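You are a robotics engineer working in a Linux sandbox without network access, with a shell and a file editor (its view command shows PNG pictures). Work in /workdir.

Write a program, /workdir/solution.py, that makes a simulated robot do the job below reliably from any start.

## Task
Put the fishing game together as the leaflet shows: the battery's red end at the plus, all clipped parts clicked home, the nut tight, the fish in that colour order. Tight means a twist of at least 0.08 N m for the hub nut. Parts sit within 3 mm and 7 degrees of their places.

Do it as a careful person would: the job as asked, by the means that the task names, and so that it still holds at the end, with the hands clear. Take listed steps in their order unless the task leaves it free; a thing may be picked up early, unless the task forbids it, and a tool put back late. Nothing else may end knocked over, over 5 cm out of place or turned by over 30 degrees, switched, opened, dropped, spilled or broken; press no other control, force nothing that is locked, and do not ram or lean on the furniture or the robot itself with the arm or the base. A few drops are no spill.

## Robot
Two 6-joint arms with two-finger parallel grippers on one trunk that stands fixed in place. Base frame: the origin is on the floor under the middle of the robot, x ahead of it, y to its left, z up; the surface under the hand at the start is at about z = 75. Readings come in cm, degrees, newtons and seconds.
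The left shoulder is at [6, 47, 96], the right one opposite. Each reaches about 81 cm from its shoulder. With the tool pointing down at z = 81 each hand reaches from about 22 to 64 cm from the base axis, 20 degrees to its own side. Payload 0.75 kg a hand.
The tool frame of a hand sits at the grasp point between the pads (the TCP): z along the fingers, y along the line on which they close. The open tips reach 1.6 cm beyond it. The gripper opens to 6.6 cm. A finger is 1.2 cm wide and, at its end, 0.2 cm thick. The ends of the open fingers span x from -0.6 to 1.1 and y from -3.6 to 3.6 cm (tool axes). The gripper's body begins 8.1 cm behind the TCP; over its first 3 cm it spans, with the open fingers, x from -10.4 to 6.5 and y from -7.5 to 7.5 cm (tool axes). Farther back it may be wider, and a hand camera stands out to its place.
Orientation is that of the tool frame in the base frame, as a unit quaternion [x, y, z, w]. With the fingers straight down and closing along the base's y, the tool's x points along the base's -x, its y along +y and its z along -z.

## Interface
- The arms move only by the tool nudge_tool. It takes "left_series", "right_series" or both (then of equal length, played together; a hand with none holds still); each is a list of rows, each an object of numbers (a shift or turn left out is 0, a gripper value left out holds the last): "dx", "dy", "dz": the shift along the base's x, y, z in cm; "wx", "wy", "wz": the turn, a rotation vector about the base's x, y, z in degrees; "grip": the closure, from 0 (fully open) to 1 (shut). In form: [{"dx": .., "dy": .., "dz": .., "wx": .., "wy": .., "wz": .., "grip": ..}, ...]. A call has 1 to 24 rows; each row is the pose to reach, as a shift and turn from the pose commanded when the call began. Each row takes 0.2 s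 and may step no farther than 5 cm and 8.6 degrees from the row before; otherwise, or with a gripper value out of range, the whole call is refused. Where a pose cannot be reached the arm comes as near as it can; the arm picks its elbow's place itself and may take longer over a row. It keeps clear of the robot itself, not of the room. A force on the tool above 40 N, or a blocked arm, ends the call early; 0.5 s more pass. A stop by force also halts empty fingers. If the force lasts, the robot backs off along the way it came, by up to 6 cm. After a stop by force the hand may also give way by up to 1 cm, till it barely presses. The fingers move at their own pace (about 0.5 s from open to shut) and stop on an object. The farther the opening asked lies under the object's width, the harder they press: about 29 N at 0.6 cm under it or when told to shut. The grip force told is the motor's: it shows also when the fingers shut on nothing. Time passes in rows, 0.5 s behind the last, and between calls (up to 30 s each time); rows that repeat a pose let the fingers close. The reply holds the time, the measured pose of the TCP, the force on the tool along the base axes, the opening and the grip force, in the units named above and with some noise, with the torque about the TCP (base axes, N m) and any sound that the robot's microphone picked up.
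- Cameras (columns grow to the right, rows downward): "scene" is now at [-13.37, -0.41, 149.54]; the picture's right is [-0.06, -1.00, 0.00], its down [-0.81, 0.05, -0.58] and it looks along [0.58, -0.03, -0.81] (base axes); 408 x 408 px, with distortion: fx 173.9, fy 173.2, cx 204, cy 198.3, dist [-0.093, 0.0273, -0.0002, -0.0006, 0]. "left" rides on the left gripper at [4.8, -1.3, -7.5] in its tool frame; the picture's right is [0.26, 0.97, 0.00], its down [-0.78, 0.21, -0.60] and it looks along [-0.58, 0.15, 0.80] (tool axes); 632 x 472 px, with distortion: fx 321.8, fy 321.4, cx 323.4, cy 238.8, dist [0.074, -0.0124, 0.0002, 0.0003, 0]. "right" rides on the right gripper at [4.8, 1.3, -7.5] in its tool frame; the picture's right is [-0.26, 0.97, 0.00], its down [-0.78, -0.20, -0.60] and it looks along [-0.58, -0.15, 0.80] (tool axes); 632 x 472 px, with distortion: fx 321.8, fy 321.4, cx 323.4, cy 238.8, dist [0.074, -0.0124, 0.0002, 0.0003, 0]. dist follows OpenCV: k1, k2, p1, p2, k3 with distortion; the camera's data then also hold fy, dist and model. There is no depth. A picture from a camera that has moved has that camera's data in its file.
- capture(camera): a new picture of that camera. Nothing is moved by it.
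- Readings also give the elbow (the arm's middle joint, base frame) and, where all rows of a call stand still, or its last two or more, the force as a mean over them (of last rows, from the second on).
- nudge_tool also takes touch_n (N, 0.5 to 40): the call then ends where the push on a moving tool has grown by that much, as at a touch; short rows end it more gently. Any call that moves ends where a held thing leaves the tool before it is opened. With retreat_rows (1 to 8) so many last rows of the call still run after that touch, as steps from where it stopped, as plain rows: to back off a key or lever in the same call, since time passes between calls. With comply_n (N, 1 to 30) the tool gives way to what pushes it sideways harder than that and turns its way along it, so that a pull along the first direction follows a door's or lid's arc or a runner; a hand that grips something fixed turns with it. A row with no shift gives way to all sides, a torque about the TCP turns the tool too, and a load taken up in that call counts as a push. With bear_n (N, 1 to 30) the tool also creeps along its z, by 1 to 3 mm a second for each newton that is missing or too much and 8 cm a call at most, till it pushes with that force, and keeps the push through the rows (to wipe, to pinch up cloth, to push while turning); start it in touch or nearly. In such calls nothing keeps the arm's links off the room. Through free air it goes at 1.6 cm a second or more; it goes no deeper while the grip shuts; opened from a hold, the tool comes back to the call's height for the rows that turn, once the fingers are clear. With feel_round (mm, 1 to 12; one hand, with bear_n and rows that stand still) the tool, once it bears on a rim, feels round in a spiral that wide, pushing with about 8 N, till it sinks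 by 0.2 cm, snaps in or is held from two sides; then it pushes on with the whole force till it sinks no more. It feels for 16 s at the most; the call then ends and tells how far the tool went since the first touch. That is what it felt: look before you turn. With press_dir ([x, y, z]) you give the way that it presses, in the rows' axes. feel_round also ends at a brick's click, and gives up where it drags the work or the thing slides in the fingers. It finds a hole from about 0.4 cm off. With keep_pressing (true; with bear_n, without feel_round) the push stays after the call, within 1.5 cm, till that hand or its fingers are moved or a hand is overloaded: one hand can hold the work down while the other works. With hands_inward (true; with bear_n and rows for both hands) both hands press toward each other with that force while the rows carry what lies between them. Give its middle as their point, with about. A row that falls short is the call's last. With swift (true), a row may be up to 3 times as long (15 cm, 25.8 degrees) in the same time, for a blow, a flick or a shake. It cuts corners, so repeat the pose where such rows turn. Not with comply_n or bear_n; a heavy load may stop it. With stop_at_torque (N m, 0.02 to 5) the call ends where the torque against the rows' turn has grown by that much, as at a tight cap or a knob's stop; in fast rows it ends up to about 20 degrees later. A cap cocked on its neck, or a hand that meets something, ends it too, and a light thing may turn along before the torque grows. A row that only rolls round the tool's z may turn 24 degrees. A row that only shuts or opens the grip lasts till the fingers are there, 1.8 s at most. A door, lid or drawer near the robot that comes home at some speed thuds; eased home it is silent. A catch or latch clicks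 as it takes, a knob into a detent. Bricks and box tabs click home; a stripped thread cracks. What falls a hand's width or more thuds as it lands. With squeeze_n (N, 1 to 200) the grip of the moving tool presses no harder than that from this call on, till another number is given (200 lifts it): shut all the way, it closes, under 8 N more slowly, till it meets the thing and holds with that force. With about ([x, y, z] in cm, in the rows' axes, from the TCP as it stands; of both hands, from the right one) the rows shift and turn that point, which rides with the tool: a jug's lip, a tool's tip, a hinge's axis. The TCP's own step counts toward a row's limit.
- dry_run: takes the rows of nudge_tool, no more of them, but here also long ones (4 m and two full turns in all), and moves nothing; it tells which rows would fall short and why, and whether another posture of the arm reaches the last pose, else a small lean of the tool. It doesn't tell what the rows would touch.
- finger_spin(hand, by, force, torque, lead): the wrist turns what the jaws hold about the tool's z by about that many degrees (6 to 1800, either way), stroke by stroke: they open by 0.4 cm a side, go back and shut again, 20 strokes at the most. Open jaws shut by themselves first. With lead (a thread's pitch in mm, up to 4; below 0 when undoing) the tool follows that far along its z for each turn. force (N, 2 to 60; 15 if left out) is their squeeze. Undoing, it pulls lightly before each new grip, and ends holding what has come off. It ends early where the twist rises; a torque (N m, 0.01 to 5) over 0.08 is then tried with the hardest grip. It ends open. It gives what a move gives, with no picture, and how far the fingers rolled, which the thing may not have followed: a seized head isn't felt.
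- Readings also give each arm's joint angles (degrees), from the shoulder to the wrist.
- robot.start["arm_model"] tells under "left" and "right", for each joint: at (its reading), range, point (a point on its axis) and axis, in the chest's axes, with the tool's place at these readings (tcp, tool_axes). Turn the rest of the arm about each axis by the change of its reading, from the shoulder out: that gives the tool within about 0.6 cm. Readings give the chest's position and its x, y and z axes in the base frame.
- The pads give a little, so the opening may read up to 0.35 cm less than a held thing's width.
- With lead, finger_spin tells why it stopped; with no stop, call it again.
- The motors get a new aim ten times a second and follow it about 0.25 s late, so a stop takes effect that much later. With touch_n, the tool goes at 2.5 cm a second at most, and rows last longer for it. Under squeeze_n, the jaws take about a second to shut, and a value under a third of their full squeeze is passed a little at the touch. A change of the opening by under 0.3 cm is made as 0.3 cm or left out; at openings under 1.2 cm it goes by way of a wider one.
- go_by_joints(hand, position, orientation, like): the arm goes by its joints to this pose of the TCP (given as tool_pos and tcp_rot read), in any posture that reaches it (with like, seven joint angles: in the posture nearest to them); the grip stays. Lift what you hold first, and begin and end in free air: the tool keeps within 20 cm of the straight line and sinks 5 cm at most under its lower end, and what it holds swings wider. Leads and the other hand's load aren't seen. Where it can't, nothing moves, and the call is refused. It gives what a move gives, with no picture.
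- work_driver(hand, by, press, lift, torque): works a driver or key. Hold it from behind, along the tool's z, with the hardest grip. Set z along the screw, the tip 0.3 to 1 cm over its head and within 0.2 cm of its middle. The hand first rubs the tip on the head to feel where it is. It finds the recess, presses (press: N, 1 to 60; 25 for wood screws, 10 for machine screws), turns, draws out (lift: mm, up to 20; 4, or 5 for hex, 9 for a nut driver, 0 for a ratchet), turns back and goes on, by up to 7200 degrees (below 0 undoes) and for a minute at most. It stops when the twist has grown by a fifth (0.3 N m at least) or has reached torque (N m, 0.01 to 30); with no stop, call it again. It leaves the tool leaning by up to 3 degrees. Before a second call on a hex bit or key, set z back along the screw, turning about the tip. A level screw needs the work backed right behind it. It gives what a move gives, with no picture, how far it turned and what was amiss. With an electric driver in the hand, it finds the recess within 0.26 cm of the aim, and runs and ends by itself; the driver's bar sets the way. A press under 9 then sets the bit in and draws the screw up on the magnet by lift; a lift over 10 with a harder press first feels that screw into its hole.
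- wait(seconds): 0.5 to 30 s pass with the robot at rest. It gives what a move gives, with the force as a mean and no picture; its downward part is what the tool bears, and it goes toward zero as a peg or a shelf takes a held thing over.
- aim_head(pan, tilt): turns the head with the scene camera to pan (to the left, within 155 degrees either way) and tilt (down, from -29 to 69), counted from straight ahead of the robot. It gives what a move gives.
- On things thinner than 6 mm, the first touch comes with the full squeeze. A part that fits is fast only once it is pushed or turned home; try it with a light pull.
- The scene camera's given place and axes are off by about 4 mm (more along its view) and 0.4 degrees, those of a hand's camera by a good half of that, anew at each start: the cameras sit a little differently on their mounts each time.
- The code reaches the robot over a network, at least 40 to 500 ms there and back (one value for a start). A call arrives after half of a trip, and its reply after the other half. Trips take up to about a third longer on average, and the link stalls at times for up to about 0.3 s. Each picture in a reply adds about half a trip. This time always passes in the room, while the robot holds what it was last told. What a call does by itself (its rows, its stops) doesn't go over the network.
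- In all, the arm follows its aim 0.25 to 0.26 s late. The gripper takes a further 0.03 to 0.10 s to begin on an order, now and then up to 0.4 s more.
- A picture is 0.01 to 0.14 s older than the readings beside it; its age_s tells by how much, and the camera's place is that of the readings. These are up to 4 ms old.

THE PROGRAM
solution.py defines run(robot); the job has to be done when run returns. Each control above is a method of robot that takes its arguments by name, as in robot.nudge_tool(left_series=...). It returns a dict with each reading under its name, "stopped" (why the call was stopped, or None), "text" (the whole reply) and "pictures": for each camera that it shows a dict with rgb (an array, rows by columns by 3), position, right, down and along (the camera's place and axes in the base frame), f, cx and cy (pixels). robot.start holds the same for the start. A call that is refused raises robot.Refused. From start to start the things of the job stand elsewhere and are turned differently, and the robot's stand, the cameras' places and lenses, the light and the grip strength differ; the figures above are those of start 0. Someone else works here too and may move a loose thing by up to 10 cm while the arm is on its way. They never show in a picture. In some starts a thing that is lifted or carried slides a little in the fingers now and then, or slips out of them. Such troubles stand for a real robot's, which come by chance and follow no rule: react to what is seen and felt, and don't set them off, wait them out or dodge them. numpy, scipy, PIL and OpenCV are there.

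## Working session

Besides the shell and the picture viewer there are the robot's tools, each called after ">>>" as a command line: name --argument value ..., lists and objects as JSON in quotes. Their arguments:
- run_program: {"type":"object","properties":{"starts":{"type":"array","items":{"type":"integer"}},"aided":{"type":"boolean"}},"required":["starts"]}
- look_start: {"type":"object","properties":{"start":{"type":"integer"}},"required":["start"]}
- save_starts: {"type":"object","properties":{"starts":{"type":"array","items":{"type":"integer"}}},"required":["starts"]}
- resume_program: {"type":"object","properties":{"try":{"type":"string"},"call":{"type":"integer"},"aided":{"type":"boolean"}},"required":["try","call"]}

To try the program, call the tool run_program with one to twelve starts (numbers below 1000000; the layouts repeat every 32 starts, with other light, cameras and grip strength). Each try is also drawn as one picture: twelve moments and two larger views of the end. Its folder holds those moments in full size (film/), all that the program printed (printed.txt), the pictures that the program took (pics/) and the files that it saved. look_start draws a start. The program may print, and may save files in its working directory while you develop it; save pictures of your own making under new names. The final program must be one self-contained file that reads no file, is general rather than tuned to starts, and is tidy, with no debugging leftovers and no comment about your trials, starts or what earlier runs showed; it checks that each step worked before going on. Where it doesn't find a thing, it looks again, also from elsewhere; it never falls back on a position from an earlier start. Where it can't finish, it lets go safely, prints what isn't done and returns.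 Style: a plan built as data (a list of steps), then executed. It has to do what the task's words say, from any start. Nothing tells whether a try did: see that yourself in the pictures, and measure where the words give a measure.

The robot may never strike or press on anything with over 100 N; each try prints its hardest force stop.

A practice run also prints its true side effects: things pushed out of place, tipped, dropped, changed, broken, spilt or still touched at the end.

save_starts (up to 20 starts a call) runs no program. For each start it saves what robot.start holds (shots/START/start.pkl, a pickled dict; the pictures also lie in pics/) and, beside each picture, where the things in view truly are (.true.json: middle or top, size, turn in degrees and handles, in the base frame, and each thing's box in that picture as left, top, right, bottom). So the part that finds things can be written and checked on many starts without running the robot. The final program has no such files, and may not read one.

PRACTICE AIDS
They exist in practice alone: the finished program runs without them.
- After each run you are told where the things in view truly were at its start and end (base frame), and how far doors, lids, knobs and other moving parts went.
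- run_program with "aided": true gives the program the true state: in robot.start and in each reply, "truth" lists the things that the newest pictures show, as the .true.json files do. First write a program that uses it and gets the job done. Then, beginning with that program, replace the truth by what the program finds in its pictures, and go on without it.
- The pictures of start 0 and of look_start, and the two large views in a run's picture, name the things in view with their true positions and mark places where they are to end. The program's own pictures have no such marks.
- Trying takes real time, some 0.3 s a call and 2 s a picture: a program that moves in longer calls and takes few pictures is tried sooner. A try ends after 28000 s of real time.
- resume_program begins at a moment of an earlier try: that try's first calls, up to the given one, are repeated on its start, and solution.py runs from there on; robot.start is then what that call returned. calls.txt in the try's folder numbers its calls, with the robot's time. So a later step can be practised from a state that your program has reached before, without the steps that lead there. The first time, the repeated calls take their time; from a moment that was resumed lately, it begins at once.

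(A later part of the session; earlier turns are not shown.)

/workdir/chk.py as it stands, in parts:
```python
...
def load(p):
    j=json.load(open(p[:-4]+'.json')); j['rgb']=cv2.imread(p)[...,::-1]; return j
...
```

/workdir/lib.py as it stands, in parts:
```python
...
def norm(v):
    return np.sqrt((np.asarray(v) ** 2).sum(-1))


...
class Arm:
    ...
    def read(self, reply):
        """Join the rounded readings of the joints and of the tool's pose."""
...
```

View /workdir/v/ends.png

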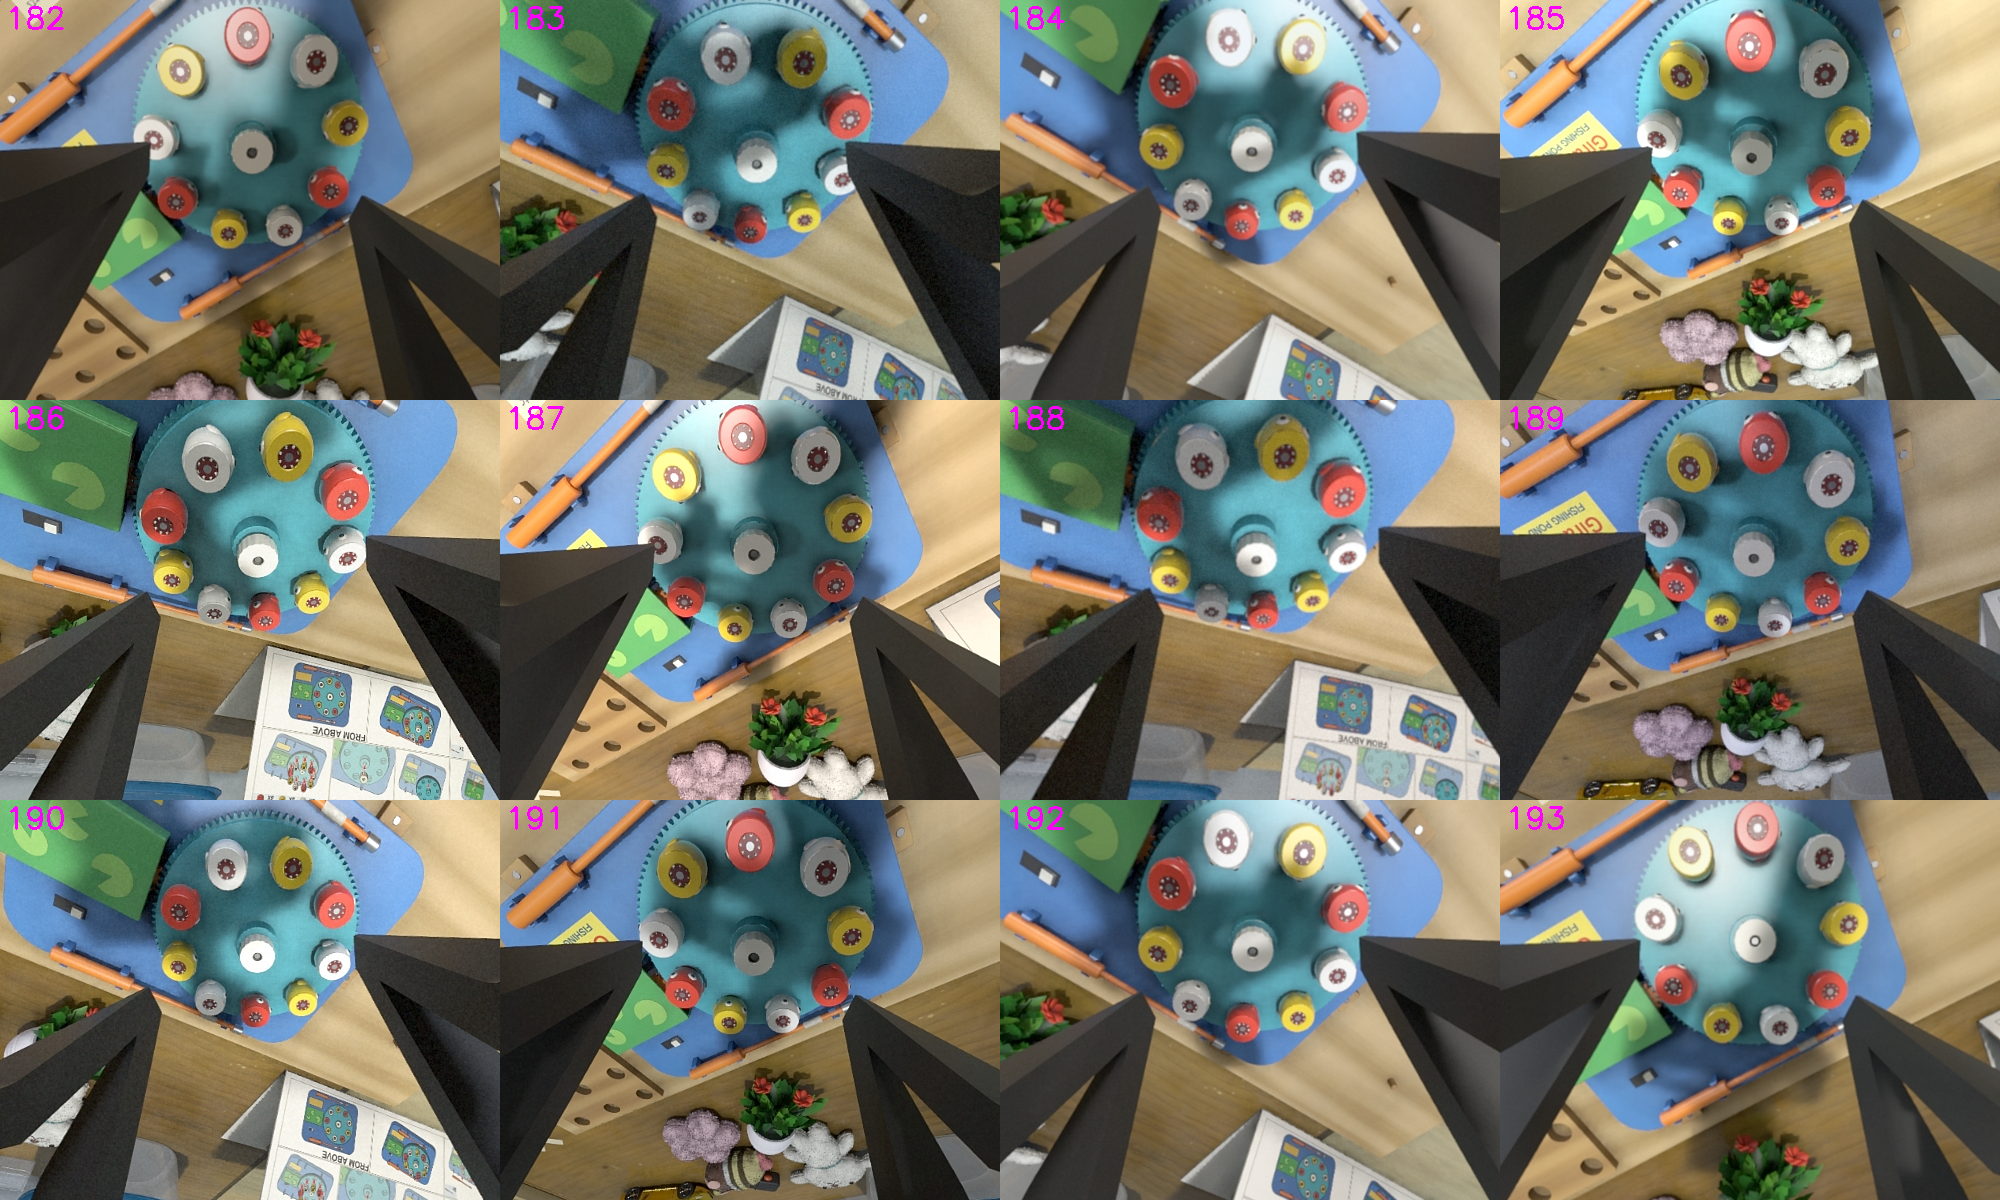

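View /workdir/runs/051_start189/film.png

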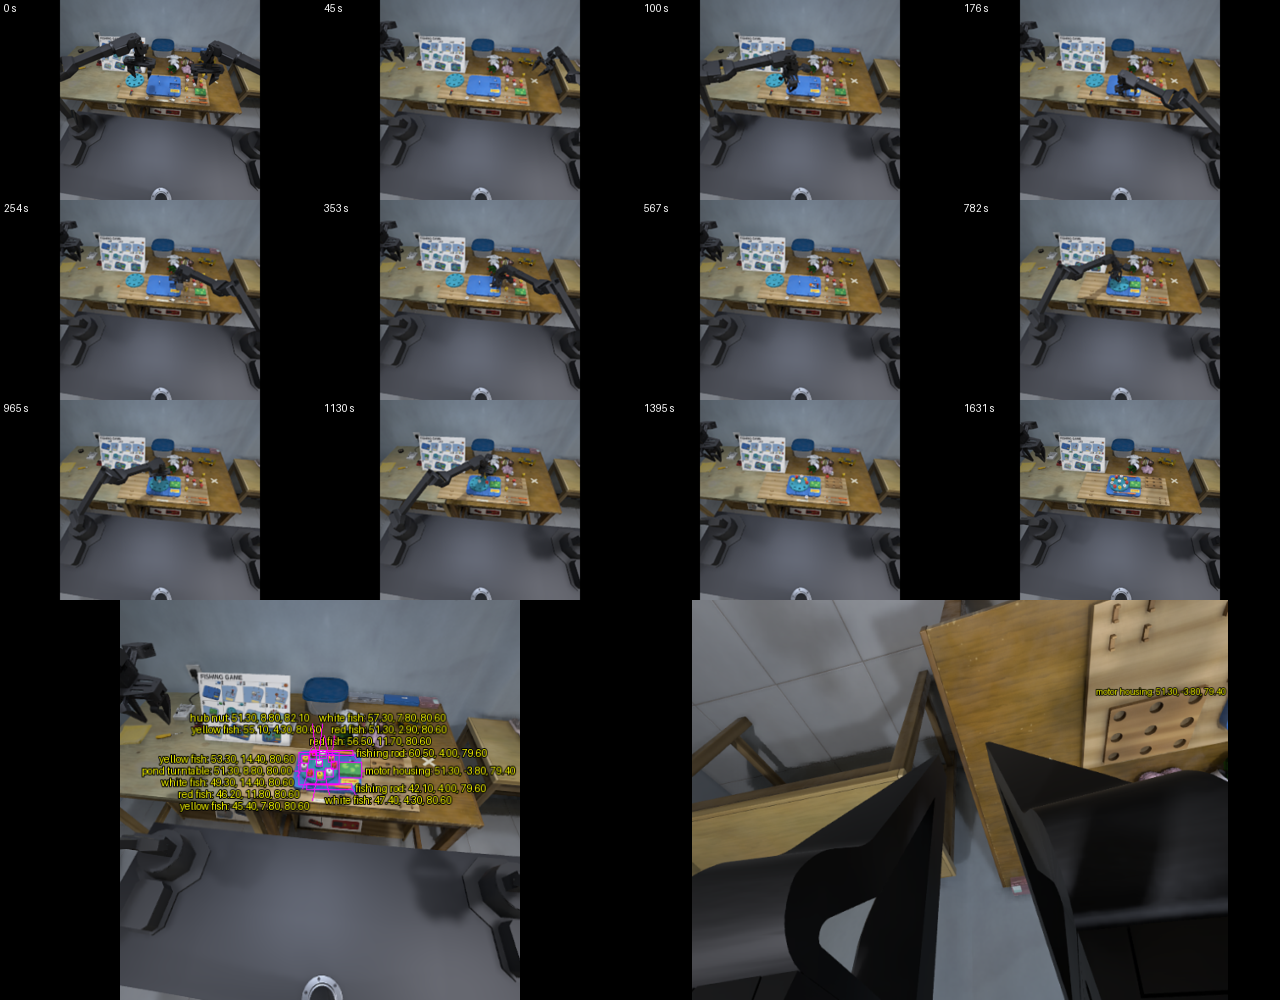

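```bash
cd /workdir && ls runs/051_start183/pics | head -30; ls runs/051_start183/pics | wc -l; sed -n '/^PLAN/,$p' solution.py; grep -n "^Step\|^def run\|^TURN_BACK" solution.py; cat runs/051_start183/pics/$(ls runs/051_start183/pics | grep json | sed -n 20p)
```

```text
000_left.json
000_left.png
000_right.json
000_right.png
000_scene.json
000_scene.png
006_right.json
006_right.png
009_right.json
009_right.png
011_right.json
011_right.png
014_right.json
014_right.png
016_right.json
016_right.png
019_right.json
019_right.png
021_right.json
021_right.png
024_right.json
024_right.png
026_right.json
026_right.png
029_right.json
029_right.png
031_right.json
031_right.png
033_right.json
033_right.png
240
PLAN, at the end of this file, lists the steps; each is checked, and tried again if it went wrong.
Lengths are in cm, angles in radians unless said otherwise, and poses are 4 x 4 matrices.
"""
import itertools
from collections import Counter, namedtuple
from functools import cached_property, lru_cache

import cv2
import numpy as np
from scipy.ndimage import gaussian_filter, maximum_filter
from scipy.optimize import least_squares
from scipy.spatial import ConvexHull
from scipy.spatial.transform import Rotation

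cv2.setNumThreads(1)
DEG = np.pi / 180
X, Y, Z = np.eye(3)


class Trouble(Exception):
    """A step did not go as it should."""


class Lost(Trouble):
    """Trying again won't help."""


# ---------------------------------------------------------------- poses

def turn(vector):
    return cv2.Rodrigues(np.asarray(vector, float))[0]


def turn_vector(rotation):
    return Rotation.from_matrix(rotation).as_rotvec()


def pose(place=(0, 0, 0), rotation=np.eye(3)):
    out = np.zeros(np.shape(rotation)[:-2] + (4, 4))
    out[..., :3, :3], out[..., :3, 3], out[..., 3, 3] = rotation, place, 1
    return out


def inverse(p):
    back = np.swapaxes(p[..., :3, :3], -1, -2)
    return pose(-(back @ p[..., :3, 3:])[..., 0], back)


def twisted(twist):
    return pose(twist[:3], turn(twist[3:]))


def gap(a, b):
    """The shift and the turn that lead from pose b to pose a."""
    twist = turn_vector(a[..., :3, :3] @ np.swapaxes(b[..., :3, :3], -1, -2))
    return np.concatenate([a[..., :3, 3] - b[..., :3, 3], twist], -1)


def shifted(p, shift):
    place = p[..., :3, 3] + shift
    return pose(place, np.broadcast_to(p[..., :3, :3], place.shape + (3,)))


def spun(p, vector, pivot=None):
    """The pose turned about a point, by default its own origin."""
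    pivot = p[:3, 3] if pivot is None else pivot
    rotation = turn(vector)
    return pose(pivot + rotation @ (p[:3, 3] - pivot), rotation @ p[:3, :3])


def carry(p, points):
    return points @ np.swapaxes(p[..., :3, :3], -1, -2) + p[..., None, :3, 3]


def norm(v):
    return np.sqrt((np.asarray(v) ** 2).sum(-1))


def unit(v):
    return v / np.maximum(norm(v), 1e-12)[..., None]


def angle_between(a, b):
    return np.arccos(np.clip((unit(a) * unit(b)).sum(-1), -1, 1))


def swing(a, b):
    """The smallest turn that takes direction a to direction b."""
    axis = np.cross(a, b)
    if norm(axis) < 1e-9:
        axis = np.cross(a, [.6, .8, .01])
    return unit(axis) * angle_between(a, b)


def heading(angle):
    return np.stack([np.cos(angle), np.sin(angle), np.zeros_like(angle)], -1)


# ---------------------------------------------------------------- shapes

class Solid:
    """A convex piece of one paint: its planes, and its edges with the normals on both sides."""

    def __init__(self, points, paint):
        self.paint = paint
        hull = ConvexHull(points)
        self.corners = hull.points[hull.vertices]
        self.planes = np.unique(hull.equations.round(6), axis=0)
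        self.centre = (self.corners.min(0) + self.corners.max(0)) / 2
        self.radius = norm(self.corners - self.centre).max()
        face, corner = np.nonzero(hull.neighbors > np.arange(len(hull.neighbors))[:, None])
        normals = np.stack([hull.equations[face, :3], hull.equations[hull.neighbors[face, corner], :3]], 1)
        ends = hull.points[hull.simplices[face[:, None], (corner[:, None] + [1, 2]) % 3]]
        bent = angle_between(normals[:, 0], normals[:, 1]) > 1e-3
        self.ends, self.normals = ends[bent], normals[bent]


def box(xs, ys, zs, paint):
    return Solid(list(itertools.product(xs, ys, zs)), paint)


def ring_points(profile, sides):
    around = heading(np.arange(sides) * 2 * np.pi / sides)
    return np.concatenate([around * radius + Z * height for height, radius in profile])


def lathe(profile, paint, at=(0, 0, 0), sides=28):
    """A solid of revolution from (height, radius) pairs."""
    return Solid(ring_points(profile, sides) + at, paint)


def disc(radius, height, paint, at=(0, 0, 0)):
    return lathe([(height - .01, radius), (height + .004, radius)], paint, at)


class Shape:
    """Solids that move together, with points along their edges."""

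    def __init__(self, solids, spacing=.15):
        self.solids = solids
        self.corners = np.concatenate([s.corners for s in solids])
        self.radius, self.size = norm(self.corners).max(), np.ptp(self.corners, axis=0)
        self.centres = np.array([s.centre for s in solids])
        self.radii = np.array([s.radius for s in solids])
        ends = np.concatenate([s.ends for s in solids])
        counts = np.floor(norm(ends[:, 1] - ends[:, 0]) / spacing + np.random.default_rng(0).random(len(ends)))
        edge = np.repeat(np.arange(len(ends)), counts.astype(int))
        share = (np.arange(len(edge)) - np.searchsorted(edge, edge) + .5) / counts[edge]
        span = ends[edge, 1] - ends[edge, 0]
        self.points, self.tangents = ends[edge, 0] + span * share[:, None], unit(span)
        self.normals = np.concatenate([s.normals for s in solids])[edge]
        self.creased = angle_between(self.normals[:, 0], self.normals[:, 1]) > 40 * DEG

    def contains(self, points, margin=0):
        return np.any([(points @ s.planes[:, :3].T + s.planes[:, 3] < margin).all(-1) for s in self.solids], 0)

    def scatter(self, deepest, farthest):
        """Points spread evenly between two distances from the surface."""
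        low, high = self.corners.min(0) - farthest, self.corners.max(0) + farthest
        points = np.random.default_rng(0).uniform(low, high, (3000, 3))
        return points[self.contains(points, farthest) & ~self.contains(points, deepest)][:200]

    @cached_property
    def inner(self):
        return self.scatter(-9, 0)

    def cast(self, origin, rays):
        """Depth, paint (-1 for a miss) and normal where unit rays first meet the shape."""
        depth, paint, normal = np.full(len(rays), np.inf), np.full(len(rays), -1), np.zeros((len(rays), 3))
        centres = self.centres - origin
        near = (centres @ rays.T) ** 2 > ((centres ** 2).sum(1) - self.radii ** 2)[:, None]
        for solid, chosen in zip(self.solids, near):
            chosen = np.flatnonzero(chosen)
            if len(chosen):
                slope = rays[chosen] @ solid.planes[:, :3].T + 1e-12
                reach = -(solid.planes[:, :3] @ origin + solid.planes[:, 3]) / slope
                entries = np.where(slope < 0, reach, 0)
                face = entries.argmax(1)
                entry = entries[np.arange(len(face)), face]
                hit = (entry > 0) & (entry < depth[chosen]) & (entry < np.where(slope > 0, reach, np.inf).min(1))
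                chosen = chosen[hit]
                depth[chosen], paint[chosen], normal[chosen] = entry[hit], solid.paint, solid.planes[face[hit], :3]
        return depth, paint, normal


def cast(bodies, origin, rays):
    """Shape.cast over several (shape, pose) pairs."""
    depth, paint, normal = np.full(len(rays), np.inf), np.full(len(rays), -1), np.zeros((len(rays), 3))
    for shape, where in bodies:
        rotation = where[:3, :3]
        d, p, n = shape.cast((origin - where[:3, 3]) @ rotation, rays @ rotation)
        nearer = d < depth
        depth[nearer], paint[nearer], normal[nearer] = d[nearer], p[nearer], n[nearer] @ rotation.T
    return depth, paint, normal


# ---------------------------------------------------------------- the things, in cm
# The work frame has its origin on the table under the middle of the blue base, x away from the robot and z up.

WOOD, BLUE, LABEL, RED, YELLOW, WHITE, ORANGE, GREEN, LIME, TEAL, CREAM, STEEL, BLACK, MOUTH, HOLLOW, TABLE = range(16)
BOARD_TOP, BAY_FLOOR, BASE_TOP, TABLE_EDGE = 1.4, 2.05, 3.4, -18
SPINDLE = np.array([0, 3.8, 0])
POND_HOLES = 6 * heading((np.arange(9) * 40 - 90) * DEG)


def rounded_box(low, high, radius, paint):
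    ball = ring_points([(radius * np.sin(a), radius * np.cos(a)) for a in np.arange(-90, 91, 30) * DEG], sides=12)
    inner = itertools.product(*zip(np.add(low, radius), np.subtract(high, radius)))
    return Solid(np.concatenate([ball + corner for corner in inner]).round(6), paint)


def block(x, y, half_x, half_y, zs, paint):
    return box((x - half_x, x + half_x), (y - half_y, y + half_y), zs, paint)


def base_wing(side):
    arc = 3 * heading(np.linspace(0, 90, 9) * DEG)[:, :2] + [7.37, 10.47]
    outline = np.r_[arc, arc * [1, -1], [[2.69, 13.47], [2.69, -13.47]]]
    return Solid([(side * x, y, z) for x, y in outline for z in (BOARD_TOP, BASE_TOP)], BLUE)


def rod_clips(x):
    for y, inner, outer, floor in ((-8.7, .65, .92, 4.0), (-4.3, .65, .92, 4.0), (5.8, .31, .55, 4.3)):
        yield block(x, y, inner, .3, (BASE_TOP, floor), BLUE)
        for side in (-1, 1):
            yield box((x + side * inner, x + side * outer), (y - .3, y + .3), (BASE_TOP, 4.9), BLUE)


BASE = Shape([
    base_wing(1), base_wing(-1),
    box((-2.69, 2.69), (-4.47, 13.47), (BOARD_TOP, BASE_TOP), BLUE),
    box((-2.69, 2.69), (-13.47, -12.8), (BOARD_TOP, BASE_TOP), BLUE),
    box((-2.69, 2.69), (-12.8, -4.47), (BOARD_TOP, BAY_FLOOR), BLUE),
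    box((-6.99, -3.98), (-12.51, -5.5), (3.45, 3.46), LABEL),
    block(1.08, -11, .56, .5, (BAY_FLOOR - .01, BAY_FLOOR + .004), RED),
], spacing=.25)
FITTINGS = Shape([
    lathe([(BASE_TOP, 1.4), (3.5, 1.4)], BLUE, SPINDLE),
    lathe([(3.5, .39), (6.3, .39)], BLUE, SPINDLE),
    lathe([(6.3, .3), (7.6, .3)], STEEL, SPINDLE),
    *rod_clips(-9.2), *rod_clips(9.2),
    *[block(x, y, .25, .25, (BAY_FLOOR, 3.7), BLUE) for x in (-2.42, 2.42) for y in (-5.2, -12.55)],
    *[block(x, y, .2, .15, (BAY_FLOOR, 3.1), BLUE) for x in (-1.9, 1.9) for y in (-10.1, -11.9)],
    *[block(0, y, 1.35, .1, (BAY_FLOOR, 2.4), BLUE) for y in (-4.65, -8.95)],
    *[block(x, y, .1, .4, (BAY_FLOOR, 2.4), BLUE) for x in (-1.25, 1.25) for y in (-5.15, -8.45)],
    block(5.5, -9.3, .5, 1.1, (BASE_TOP, 3.42), BLACK), block(5.5, -8.7, .35, .35, (BASE_TOP, 3.9), WHITE),
])
BOARD = Shape([
    box((-15.3, 13.7), (-35.5, 35.5), (0, BOARD_TOP), WOOD), box((TABLE_EDGE, 42), (-62, 62), (-3, 0), TABLE),
    *[block(x, y, .55, 1, (BOARD_TOP, 2.4), WOOD) for x in (-11, 11) for y in (-8.5, 8.5)],
    *[block(0, y, 1, .55, (BOARD_TOP, 2.4), WOOD) for y in (-14.1, 14.1)],
    box((.5, 12.7), (-31.9, -17.3), (BOARD_TOP, 2.2), WOOD),
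    *[block(x, y, .9, .25, (BOARD_TOP, 2.5), WOOD) for x in (-10, -13.6) for y in (-18.3, -28.2, -32.5)],
    *[block(x, 25, .25, 1, (BOARD_TOP, 2.6), WOOD) for x in (-8.3, -11.85)],
    lathe([(BOARD_TOP, .34), (2.55, .34)], WOOD, (4, 25.5, 0), sides=12),
], spacing=.5)

# Room kept free for the leaflet, for the toys behind the board and for the switch.
CLUTTER = Shape([
    Solid([(x, y, z) for x, z in ((15.5, 0), (23, 26), (42, 26), (42, 0)) for y in (16.5, 62)], WHITE),
    box((15, 30), (-13, 1), (0, 9), GREEN), lathe([(0, 4.6), (2, 4.6), (3.3, 3.6)], HOLLOW, (22.9, -19.8, 0)),
    box((29, 42), (-55, 17), (0, 11), HOLLOW), block(5.5, -9.1, .8, 1.4, (0, 4.3), HOLLOW),
], spacing=5)
PLATFORM = Shape([box((-30, 18.5), (-75, 75), (79, 83.4), BLACK)], spacing=10)


def fish_shape(paint):
    return Shape([
        lathe([(-.45, .87), (0, 1.22), (.69, 1.29), (1.2, 1.26), (1.78, 1.17)], paint),
        lathe([(-1.7, .74), (-1.55, .88), (-.45, .88)], paint),
        disc(.55, 1.78, MOUTH),
    ])


def tooth_pair(angle):
    corners = [(a * radius, b * half, z) for radius, half in ((1.31, .05), (1.07, .155))
               for a, b, z in itertools.product((-1, 1), (-1, 1), (-.6, .02))]
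    return Solid(corners @ turn(Z * angle), ORANGE)


MOTOR = Shape([
    box((-1.09, 1.09), (-.37, 2), (-1.35, .44), CREAM),
    rounded_box((-.97, -1.97, -1.33), (.97, -.37, .3), .33, STEEL),
    lathe([(.44, .16), (1.35, .16)], STEEL, (0, 1.44, 0), sides=12),
])
COG = Shape([
    lathe([(-.6, 1.1), (.02, 1.1)], ORANGE), lathe([(.02, .58), (.57, .58)], ORANGE),
    *[tooth_pair(k * 22.5 * DEG) for k in range(8)], disc(.21, .57, HOLLOW), disc(.21, -.596, HOLLOW),
], spacing=.1)
NUT = Shape([
    lathe([(-.37, 1.27), (.71, 1.27)], WHITE), lathe([(-.7, .78), (-.37, .78)], WHITE),
    disc(.32, .71, HOLLOW), disc(.32, -.696, HOLLOW),
], spacing=.1)
BATTERY = Shape([lathe([(-2.45, .7), (.97, .7)], BLACK), lathe([(.97, .7), (2.32, .7)], RED)])
ROD = Shape([
    lathe([(-8.6, .6), (-2.4, .6)], ORANGE), lathe([(-2.4, .24), (7.6, .24)], ORANGE, sides=16),
    lathe([(4.1, .25), (5.7, .25)], WHITE, sides=16), lathe([(7.6, .44), (8.6, .44)], STEEL, sides=16),
], spacing=.2)
HOUSING = Shape([
    box((-2.93, 2.93), (-4.26, 4.26), (.8, 1), GREEN), box((-2.93, 2.93), (-4.26, -4.06), (-1, 1), GREEN),
    *[block(x, 0, .1, 4.26, (-1, 1), GREEN) for x in (-2.83, 2.83)],
    *[disc(radius, 1.11, LIME, (x, y, 0)) for x, y, radius in ((.8, 1.98, 1.28), (-1.1, -.83, 1.09), (1.2, -2.62, .9))],
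], spacing=.2)
TURNTABLE = Shape([
    lathe([(-.28, 7.72), (.17, 7.72)], TEAL, sides=72), lathe([(-1.4, 7.89), (-.28, 7.89)], TEAL, sides=72),
    lathe([(.17, 1.58), (1.4, 1.58)], TEAL), disc(.42, 1.4, HOLLOW),
    *[disc(.98, .17, HOLLOW, hole) for hole in POND_HOLES],
], spacing=.25)


# A finger in the tool frame, by its sections: z, from x, to x, and its two faces beyond half the opening.
FINGER = np.array([(1.6, -.15, .85, 0, .15), (-4.05, -2.15, 2.06, .5, 2.5), (-5.2, -2.6, 2.8, .5, 2.6),
                   (-7.5, -2.6, 2.8, .3, 2.6)])
PAD = np.array([.35, 0, 1.3])
WIDEST = 6.6


def finger_section(z, opening):
    x0, x1, inner, outer = (np.interp(-z, -FINGER[:, 0], column) for column in FINGER.T[1:])
    return (x0, x1), (opening / 2 + inner, opening / 2 + outer)


def lattice(xs, ys, zs, spacing):
    """Points on the faces of a box."""
    axes = [np.linspace(min(v), max(v), int(np.ceil(np.ptp(v) / spacing)) + 1) for v in (xs, ys, zs)]
    points = np.stack(np.meshgrid(*axes), -1).reshape(-1, 3)
    spread = np.ptp(points, axis=0) > 0
    return points[(((points == points.min(0)) | (points == points.max(0))) & spread).any(1)]


@lru_cache(maxsize=None)
def hand_points(opening):
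    """Points on the fingertips, on the rest of the fingers and on the hand behind them."""
    def fingers(heights, spacing):
        points = np.concatenate([lattice(*finger_section(z, opening), [z], spacing) for z in heights])
        return np.r_[points, points * [1, -1, 1]]
    body = [lattice((-2.4, 2.2), (-7.5, 7.5), (-7.5, -10), 2.5), lattice((3, 6.4), (-2.3, 2.3), (-7.4, -9), 2.4),
            lattice((-10.4, -3), (-2.2, 2.2), (-10, -14.5), 2.5), lattice((-3, 3), (-3, 3), (-12, -24), 3)]
    return (fingers((1.6, 1.3, .9, .4, -.2), .45), fingers((-1, -1.9, -2.9, -4, -5.2, -6.4), 1.3),
< truncated lines 371-1761 >
....5 * (norm(OFFSETS) / .06) ** 2) + .04 * np.exp(-.5 * (norm(OFFSETS) / .18) ** 2)
        for attempt in range(8):
            arm.held, margin = (gripped, .16) if attempt % 3 == 2 else (arm.held, .06)
            view = self.inspect(arm, margin)
            if step.turning:
                self.follow_turntable([view])
            tool = self.aligned(arm, tool, self.goal_of(step))
            offset = OFFSETS.reshape(-1, 3)[cv2.GaussianBlur(chances, (0, 0), 2).argmax()]
            tried = self.feel_in(arm, step, tool, offset)
            if tried[-1][2] < step.inside or part.clicked:
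                pushes += 1
                if step.rim > 1:
                    self.sink(arm, step, self.aligned(arm, tool, self.goal_of(step, STEERING)))
                if self.push(arm, step, tool, forces):
                    return
            for spot in tried:
                chances *= 1 - .6 * np.exp(-(norm((OFFSETS - spot) * [1, 1, 0]) / .08) ** 4)
            arm.glide(shifted(tool, (step.rim + 1.7) * Z))
            if pushes == 3:
                break
        raise Trouble(f'the {part.kind.name} does not go in')

    def thumb(self, part):
        """Push a part that sits in its clips home with the shut fingers."""
        point = carry(part.where @ part.kind.grips.tools[0], PAD[None])[0]
        point[2] = Terrain([part.body]).height(point, 1)
        yaws, leans = np.meshgrid(np.arange(0, 360, 15) * DEG, np.arange(0, 46, 15) * DEG)
        rotations = tool_rotation(yaws.ravel(), leans.ravel())
        tools = pose(point - rotations @ FINGERTIPS, rotations)
        costs = np.array([strain(arm, tools) for arm in self.arms]) + (angle_between(tools[:, :3, 2], -Z) / .3) ** 2
        costs[:, self.terrain(part).hand_room(tools, 0) < 0] = np.inf
        which, best = np.unravel_index(costs.argmin(), costs.shape)
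        arm, tool = self.arms[which], tools[best]
        self.make_way(arm)
        arm.travel(arm.angles_for(shifted(tool, 3 * Z)), self.terrain(), opening=0)
        arm.approach(shifted(tool, .3 * Z), FINGERTIPS)
        for force in CLIP_FORCES:
            if not part.clicked and -arm.miss(tool, FINGERTIPS)[2] < ASTRAY:
                arm.press(shifted(tool, -.1 * Z), force, FINGERTIPS)
        arm.relax()
        arm.glide(shifted(arm.tool, 4 * Z), opening=4)

    def sits(self, part, step):
        """Whether the part is at its place. A fish's place may have turned a little farther than is known."""
        goal = self.goal_of(step)
        if step.turning:
            angle = swing((goal[:3, 3] - SPINDLE) * [1, 1, 0], (part.place - SPINDLE) * [1, 1, 0])
            goal = spun(goal, angle.clip(-12 * DEG, 12 * DEG), SPINDLE)
        return norm(part.place - goal[:3, 3]) < .3 and part.kind.unlikeness(part.where, goal) < 7 * DEG

    def confirm(self, part, step, views):
        """See that the part is at its place."""
        part.where = self.goal_of(step)
        self.refit(part, views, leeway([.3, .3, .1], [2, 2, 5]))
        if not self.sits(part, step):
            raise Trouble(f'the {part.kind.name} does not sit at its place')

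    def clip_in(self, step, part):
        """Push a part into its clips till it clicks."""
        if not part.clicked:
            arm = self.fetch(part, step.goal)
            self.insert(arm, step, CLIP_FORCES)
            self.let_go(arm)
        if not part.clicked:
            self.confirm(part, step, [arm.picture()])
            self.thumb(part)
        if not part.clicked:
            raise Trouble(f'the {part.kind.name} has not clicked home')
        part.where = step.goal

    def set_in(self, step, part):
        """Put a part onto the spindle or into its hole, where it rests by its weight."""
        if not self.sits(part, step):
            arm = self.fetch(part, self.goal_of(step))
            self.insert(arm, step, [] if step.turning else [4])
            self.let_go(arm)
            views = [arm.picture()]
            if step.turning:
                self.follow_turntable(views)
            self.confirm(part, step, views)

    def follow_turntable(self, views, twins=ITSELF):
        """Fit the turntable anew: it may have turned on its spindle."""
        part = self.placed('turntable')
        fit = max((fit_pose(TURNTABLE, part.where @ twin, views, leeway([.06, .06, .02], [.1, .1, 3]), (12, 6, 3),
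                            self.around(part)) for twin in twins), key=lambda fit: fit.score)
        if fit.score > .22:
            self.move_turntable(fit.where if len(twins) == 1 else part.kind.plain(fit.where))

    def move_turntable(self, where):
        self.placed('turntable').where = where
        for fish in self.fish():
            fish.where = self.goal_of(fish.placed)

    def find_turntable(self):
        """Look how far the turntable has turned: by its fish, or by its holes while it has none. Returns the views."""
        part, views = self.placed('turntable'), self.look_round(SPINDLE + 5.5 * Z, 23)

        def match(angle):
            goals = [(fish.kind.shape, spun(self.goal_of(fish.placed), angle * Z, SPINDLE)) for fish in self.fish()]
            return sum(fill(shape, goal, views) for shape, goal in goals) - .1 * abs(angle)

        if self.fish():
            self.move_turntable(spun(part.where, max(np.arange(-60, 60) * DEG, key=match) * Z))
        else:
            self.follow_turntable(views, part.kind.marks.twins)
        return views

    def turn_back(self, step, turntable):
        """Turn the turntable toward its place by one of its fish."""
        fish = min(self.fish(), key=lambda fish: self.effort(fish, fish.where))
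        leg, angle = self.next_leg(fish, fish.where, False), np.clip(-self.skew(), -STRETCH, STRETCH)
        self.take(fish, leg)
        arc = [spun(leg.arm.tool, share * angle * Z, step.goal[:3, 3]) for share in np.linspace(0, 1, 11)[1:]]
        leg.arm.follow(leg.arm.angles_for(np.array(arc)), free=False)
        self.let_go(leg.arm)
        self.move_turntable(spun(turntable.where, angle * Z))

    def stroke(self, nut):
        """The arm that can turn the nut farthest in one grip, its tool poses clockwise, and where it holds the nut.
        A nearly straight arm is shunned: it does not keep its height."""
        terrain, best = self.terrain(nut), (0, None)
        for arm, lean in itertools.product(self.arms, (0, 15, -15, 25, -25, 35, -35, 45, -45)):
            rotations = tool_rotation(np.arange(720, 0, -NUT_ROW) * DEG, lean * DEG)
            point = PAD * [lean != 0, 1, 1]
            tools = pose(nut.place + .3 * Z - rotations @ point, rotations)
            angles = arm.angles_for(tools)
            jumps = abs(np.diff(angles, axis=0)).max(1) > .3
            free = (strain(arm, tools) < 1.2) & (terrain.hand_room(tools, 4, 1) > .3)
            breaks = np.flatnonzero(np.r_[True, ~free[1:] | ~free[:-1] | jumps, True])
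            rows = max(map(np.arange, breaks, breaks[1:]), key=len)
            worth = len(rows) / (50 + abs(lean)) * np.interp(np.median(angles[rows, 2]) / DEG, (35, 44), (.1, 1))
            if len(rows) > SHORT_STROKE and worth > best[0]:
                best = worth, (arm, tools[rows], point)
        if best[1] is None:
            raise Lost('no arm can turn the nut')
        return best[1]

    def grip_nut(self, arm, tool, point, squeeze):
        """Bring a point of the open hand to the nut and shut the fingers on it."""
        for _ in range(3):
            for _ in range(3):
                if norm(arm.miss(tool, point) * [1, 1, .5]) > .12:
                    arm.inch(tool, point)
            arm.grip(0, squeeze_n=squeeze)
            if 2.1 < arm.opening < 2.9:
                return
            arm.grip(4)
            arm.anchor()
            tool = shifted(tool, -.2 * Z)
        raise Trouble('the fingers have not got the nut')

    def tighten(self, step, nut):
        """Run the nut down stroke by stroke, till it holds against the fingers in a fresh grip too. The hand bears
        on it all the while, or it would lift the light game."""
        nut.where = shifted(step.goal, NUT_LEAD * max(self.thread_left, 0) * Z)
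        arm, stroke, point = self.stroke(nut)
        self.make_way(arm)
        arm.travel(arm.angles_for(shifted(stroke[0], 2.5 * Z)), self.terrain(), opening=4)
        arm.follow(arm.angles_for(shifted(stroke[:8], 2.5 * Z)))
        at, turned, resisted, friction = 0, 0, 0, arm.twist()
        for _ in range(70):
            tools = shifted(stroke, (step.goal[2, 3] + NUT_LEAD * max(self.thread_left, 0) - nut.place[2]) * Z)
            if at + SHORT_STROKE >= len(tools):
                arm.follow(arm.angles_for(shifted(tools[at::-1], .6 * Z)))
                at = 0
            elif at == 0:
                arm.glide(shifted(tools[0], .6 * Z))
            free_rows = 0 if resisted else (self.thread_left - 150) // NUT_ROW
            self.grip_nut(arm, tools[at], point, 16 if free_rows > 0 else 22)
            rows = min(max(free_rows, SHORT_STROKE), len(tools) - 1 - at)
            descent = np.outer(np.arange(rows), -NUT_ROW * NUT_LEAD * Z)
            path = arm.angles_for(shifted(tools[at + 1:at + rows + 1], descent))
            push = NUT_PUSH * np.array([arm.bend(angles, point) for angles in path])
            arrived = arm.follow(path, free=False, extra=push, stop_at_torque=1.3 * NUT_TWIST)
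            rows = norm(gap(tools[at:at + rows + 1], arm.tool)[:, 3:]).argmin()
            at, turned, self.thread_left = at + rows, turned + NUT_ROW * rows, self.thread_left - NUT_ROW * rows
            twist = arm.twist() - friction
            resisted = resisted + 1 if twist > NUT_TWIST or not arrived else 0
            arm.grip(4)
            tight = resisted == (2 if self.thread_left < 100 else 4)
            if tight or turned > NUT_TRAVEL + 720:
                break
        if not tight:
            self.thread_left = NUT_TRAVEL
            raise Trouble('the nut does not get tight')
        arm.glide(shifted(arm.tool, 4 * Z))
        self.confirm(nut, step, [arm.picture()])
        self.find_turntable()

    def carry_out(self, step):
        """Do one step; after a trouble, empty the hands, look for the part anew and try again."""
        self.failed_grips = ()
        for attempt in range(7):
            self.last_grips = ()
            part = self.choose(step, attempt) if step.action in FITTING else self.placed(step.part)
            for arm in self.arms:
                arm.work = part
            try:
                step.action(self, step, part)
                part.placed = part.placed or step
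                return
            except Lost:
                raise
            except Trouble as trouble:
                print(f'{trouble}; trying again')
                self.failed_grips += self.last_grips
                known = [self.unload(arm) for arm in self.arms if abs(arm.angles - PARKED).max() > 3 * DEG]
                if step.turning or self.fish():
                    self.find_turntable()
                if not any(known) and not part.clicked and not part.placed:
                    self.parts.remove(part)
                    self.take_stock([part.kind], part.place)
        raise Lost(f'the {step.part} could not be fitted')

    def shown(self, part, views):
        """Whether these views show a part that was fitted at its place."""
        try:
            self.confirm(part, part.placed, views)
        except Trouble:
            return False
        return True

    def review(self):
        """Look over the finished game. Returns the steps that it still needs."""
        views = self.find_turntable()
        gone = [part for part in self.fish() if not self.shown(part, views)
                and not self.shown(part, self.look_round(self.goal_of(part.placed)[:3, 3], 19))]
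        for part in gone:
            print(f'a {part.kind.name} is not at its place; looking for it')
            self.parts.remove(part)
        if gone:
            self.take_stock(self.missing(), SPINDLE)
        return [part.placed for part in gone] or [TURN_BACK] * int(abs(self.skew()) > SKEW)

    def withdraw(self):
        for arm in self.arms:
            try:
                if arm.load:
                    self.unload(arm)
                self.park(arm)
            except Trouble as trouble:
                print(trouble)


# ---------------------------------------------------------------- the plan

# rim: how far above its goal a part first meets its opening. inside: the height under which it has entered it.
# down: the height under which it may be let go. turning: the goal turns with the turntable. aside: the shift that
# keeps the part off its neighbour on the way down. slides: the axes along which a push may shift it.
Step = namedtuple('Step', 'action part goal rim inside down turning aside slides',
                  defaults=(0, 0, .15, False, 0 * Y, 0 * Y))
FITTING = Job.clip_in, Job.set_in
PLAN = [
    Step(Job.clip_in, 'battery', pose((0, -11, 2.98), turn(90 * DEG * Y)), .1, .5),
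    Step(Job.clip_in, 'motor', pose((0, -6.8, 3.38)), .33, .27, slides=X + Y),
    Step(Job.clip_in, 'cog', pose((0, -5.36, 4.42)), .9, .68, .3),
    Step(Job.clip_in, 'housing', pose((0, -8.82, 4.42)), .1, .5),
    Step(Job.set_in, 'turntable', pose(SPINDLE + 4.95 * Z), 4.05, 3.83, .3, aside=.12 * Y),
    Step(Job.set_in, 'nut', pose(SPINDLE + 7.7 * Z), .6, .38, .3),
    Step(Job.tighten, 'nut', pose(SPINDLE + 7.1 * Z)),
    *[Step(Job.set_in, f'{colour} fish', pose(SPINDLE + hole + 5.6 * Z), 1.2, .98, .5, turning=True)
      for hole, colour in zip(POND_HOLES, ('red', 'yellow', 'white') * 3)],
    *[Step(Job.clip_in, 'rod', pose((x, -1, 4.6), turn(-90 * DEG * X)), .1, .5, slides=Y) for x in (9.2, -9.2)],
]
TURN_BACK = Step(Job.turn_back, 'turntable', pose(SPINDLE))


def run(robot):
    job, left = None, list(PLAN)
    try:
        job = Job(robot, [KINDS[step.part] for step in PLAN if step.action in FITTING])
        job.take_stock(job.wanted)
        for _ in range(5):
            while left:
                job.carry_out(left[0])
                left.pop(0)
            left = job.review()
            if not left:
                return print('The fishing game is put together.')
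        raise Lost('some parts are not seen at their places')
    except Exception as trouble:
        print(f'Stopped: {trouble}. Not done:', ', '.join(f'{step.part} ({step.action.__name__})' for step in left))
    finally:
        if job:
            job.withdraw()
1983:Step = namedtuple('Step', 'action part goal rim inside down turning aside slides',
1998:TURN_BACK = Step(Job.turn_back, 'turntable', pose(SPINDLE))
2001:def run(robot):
{"position": [38.81, 5.66, 99.24], "right": [0.7483, 0.6591, -0.0754], "down": [0.4734, -0.4509, 0.7567], "along": [0.4647, -0.6019, -0.6494], "f": 321.8, "cx": 323.4, "cy": 238.8, "fy": 321.4, "dist": [0.074, -0.0124, 0.0002, 0.0003, 0], "model": "radial", "age_s": 0.043}
```

```bash
cd /workdir && cat > batpics.py <<'E'
"""the battery in its bay, shortly before the housing covers it"""
import glob,json,os,cv2,numpy as np
hub={182:(41.3,8.8),183:(46.3,-1.2),184:(41.3,-1.2),185:(46.3,3.8),186:(56.3,-6.2),187:(41.3,3.8),188:(56.3,-6.2),189:(51.3,8.8),190:(51.3,-1.2),191:(46.3,3.8),192:(41.3,-1.2),193:(41.3,13.8)}
out=[]
for s,(hx,hy) in hub.items():
    c=np.array([hx,hy-13.3,78.3]); rows=[]
    for p in sorted(glob.glob(f'runs/051_start{s}/pics/*.png'),key=lambda p:int(os.path.basename(p).split('_')[0])):
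        n=int(os.path.basename(p).split('_')[0])
        if 'scene' in p or n>480: continue
        j=json.load(open(p[:-4]+'.json')); R=np.array([j['right'],j['down'],j['along']]); o=np.array(j['position'])
        if np.linalg.norm(c-o)>24: continue
        u,v=np.meshgrid(np.linspace(6.5,-6.5,330),np.linspace(5.5,-5.5,280))
        q=(c+np.stack([v,u,0*u],-1)-o)@R.T
        if q[...,2].min()<2: continue
        x=q[...,:2]/q[...,2:]; r=(x**2).sum(-1,keepdims=True); x=x*(1+j['dist'][0]*r+j['dist'][1]*r*r)
        im=cv2.remap(cv2.imread(p),(x[...,0]*j['f']+j['cx']).astype('f4'),(x[...,1]*j['f']+j['cy']).astype('f4'),1)
        b=im[60:220,100:260].astype(int)
        green=((b[...,1]>b[...,2]*1.25+5)&(b[...,1]>b[...,0]*1.25+5)).mean()
        blue=((im[...,0]>im[...,2]*1.3+5)).mean()
        rows.append((n,green,blue,im))
    first=next((r[0] for r in rows if r[1]>.12 and r[0]>130),999)
    cand=[r for r in rows if r[0]<first][-9:]
    best=max(cand,key=lambda r:r[2]+r[0]*.0005)
    im=((best[3]/255.)**.7*255).astype('u1'); cv2.putText(im,f'{s} #{best[0]}',(5,22),0,.7,(255,0,255),2); out.append(im)
cv2.imwrite('v/bats.png',np.concatenate([np.concatenate(out[i:i+4],1) for i in range(0,12,4)]))
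E
python3 batpics.py
cat > sheet_run.py <<'E'
import sys,glob,os,cv2,numpy as np
d,a,b=sys.argv[1],int(sys.argv[2]),int(sys.argv[3]); ims=[]
for p in sorted(glob.glob(d+'/pics/*.png'),key=lambda p:int(os.path.basename(p).split('_')[0])):
    n=int(os.path.basename(p).split('_')[0])
    if a<=n<=b:
        im=cv2.resize(cv2.imread(p),(200,150),interpolation=cv2.INTER_AREA); im=((im/255.)**.75*255).astype('u1'); cv2.putText(im,os.path.basename(p)[:-4],(3,14),0,.45,(255,0,255),1); ims.append(im)
ims+=[ims[0]*0]*(-len(ims)%10)
cv2.imwrite(sys.argv[4],np.concatenate([np.concatenate(ims[i:i+10],1) for i in range(0,len(ims),10)]))
E
for s in 183 189 190; do echo $s; ls runs/051_start$s/pics | grep "scene.png" | tr '\n' ' '; echo; done
```

```text
183
000_scene.png 
189
000_scene.png 
190
000_scene.png 
```

View /workdir/v/bats.png

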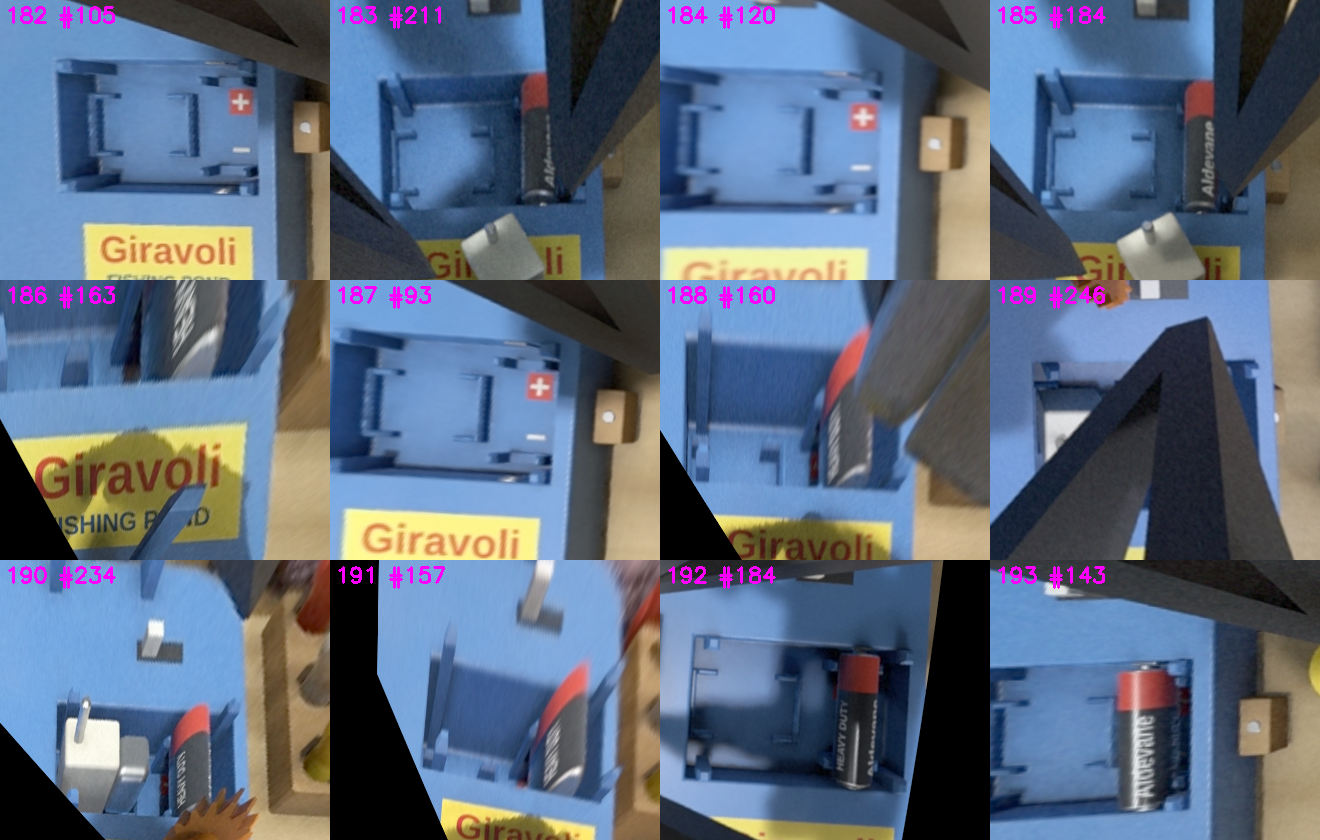

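```bash
cd /workdir && python3 - <<'E'
s=open('batpics.py').read()
s=s.replace("for s,(hx,hy) in hub.items():","for s,(hx,hy) in [(k,hub[k]) for k in (182,184,186,187,189)]:")
i=s.index("    cand=")
s=s[:i]+"""    for best in [r for r in rows if r[0]<first][-6:]:
        im=((best[3]/255.)**.7*255).astype('u1'); cv2.putText(im,f'{s} #{best[0]}',(5,22),0,.7,(255,0,255),2); out.append(im)
cv2.imwrite('v/bats.png',np.concatenate([np.concatenate(out[i:i+6],1) for i in range(0,30,6)]))
"""
exec(s)
E
python3 sheet_run.py runs/051_start183 80 760 v/s183.png; python3 sheet_run.py runs/051_start190 80 800 v/s190.png; python3 sheet_run.py runs/051_start189 180 480 v/s189.png
```

```text
(no output)
```

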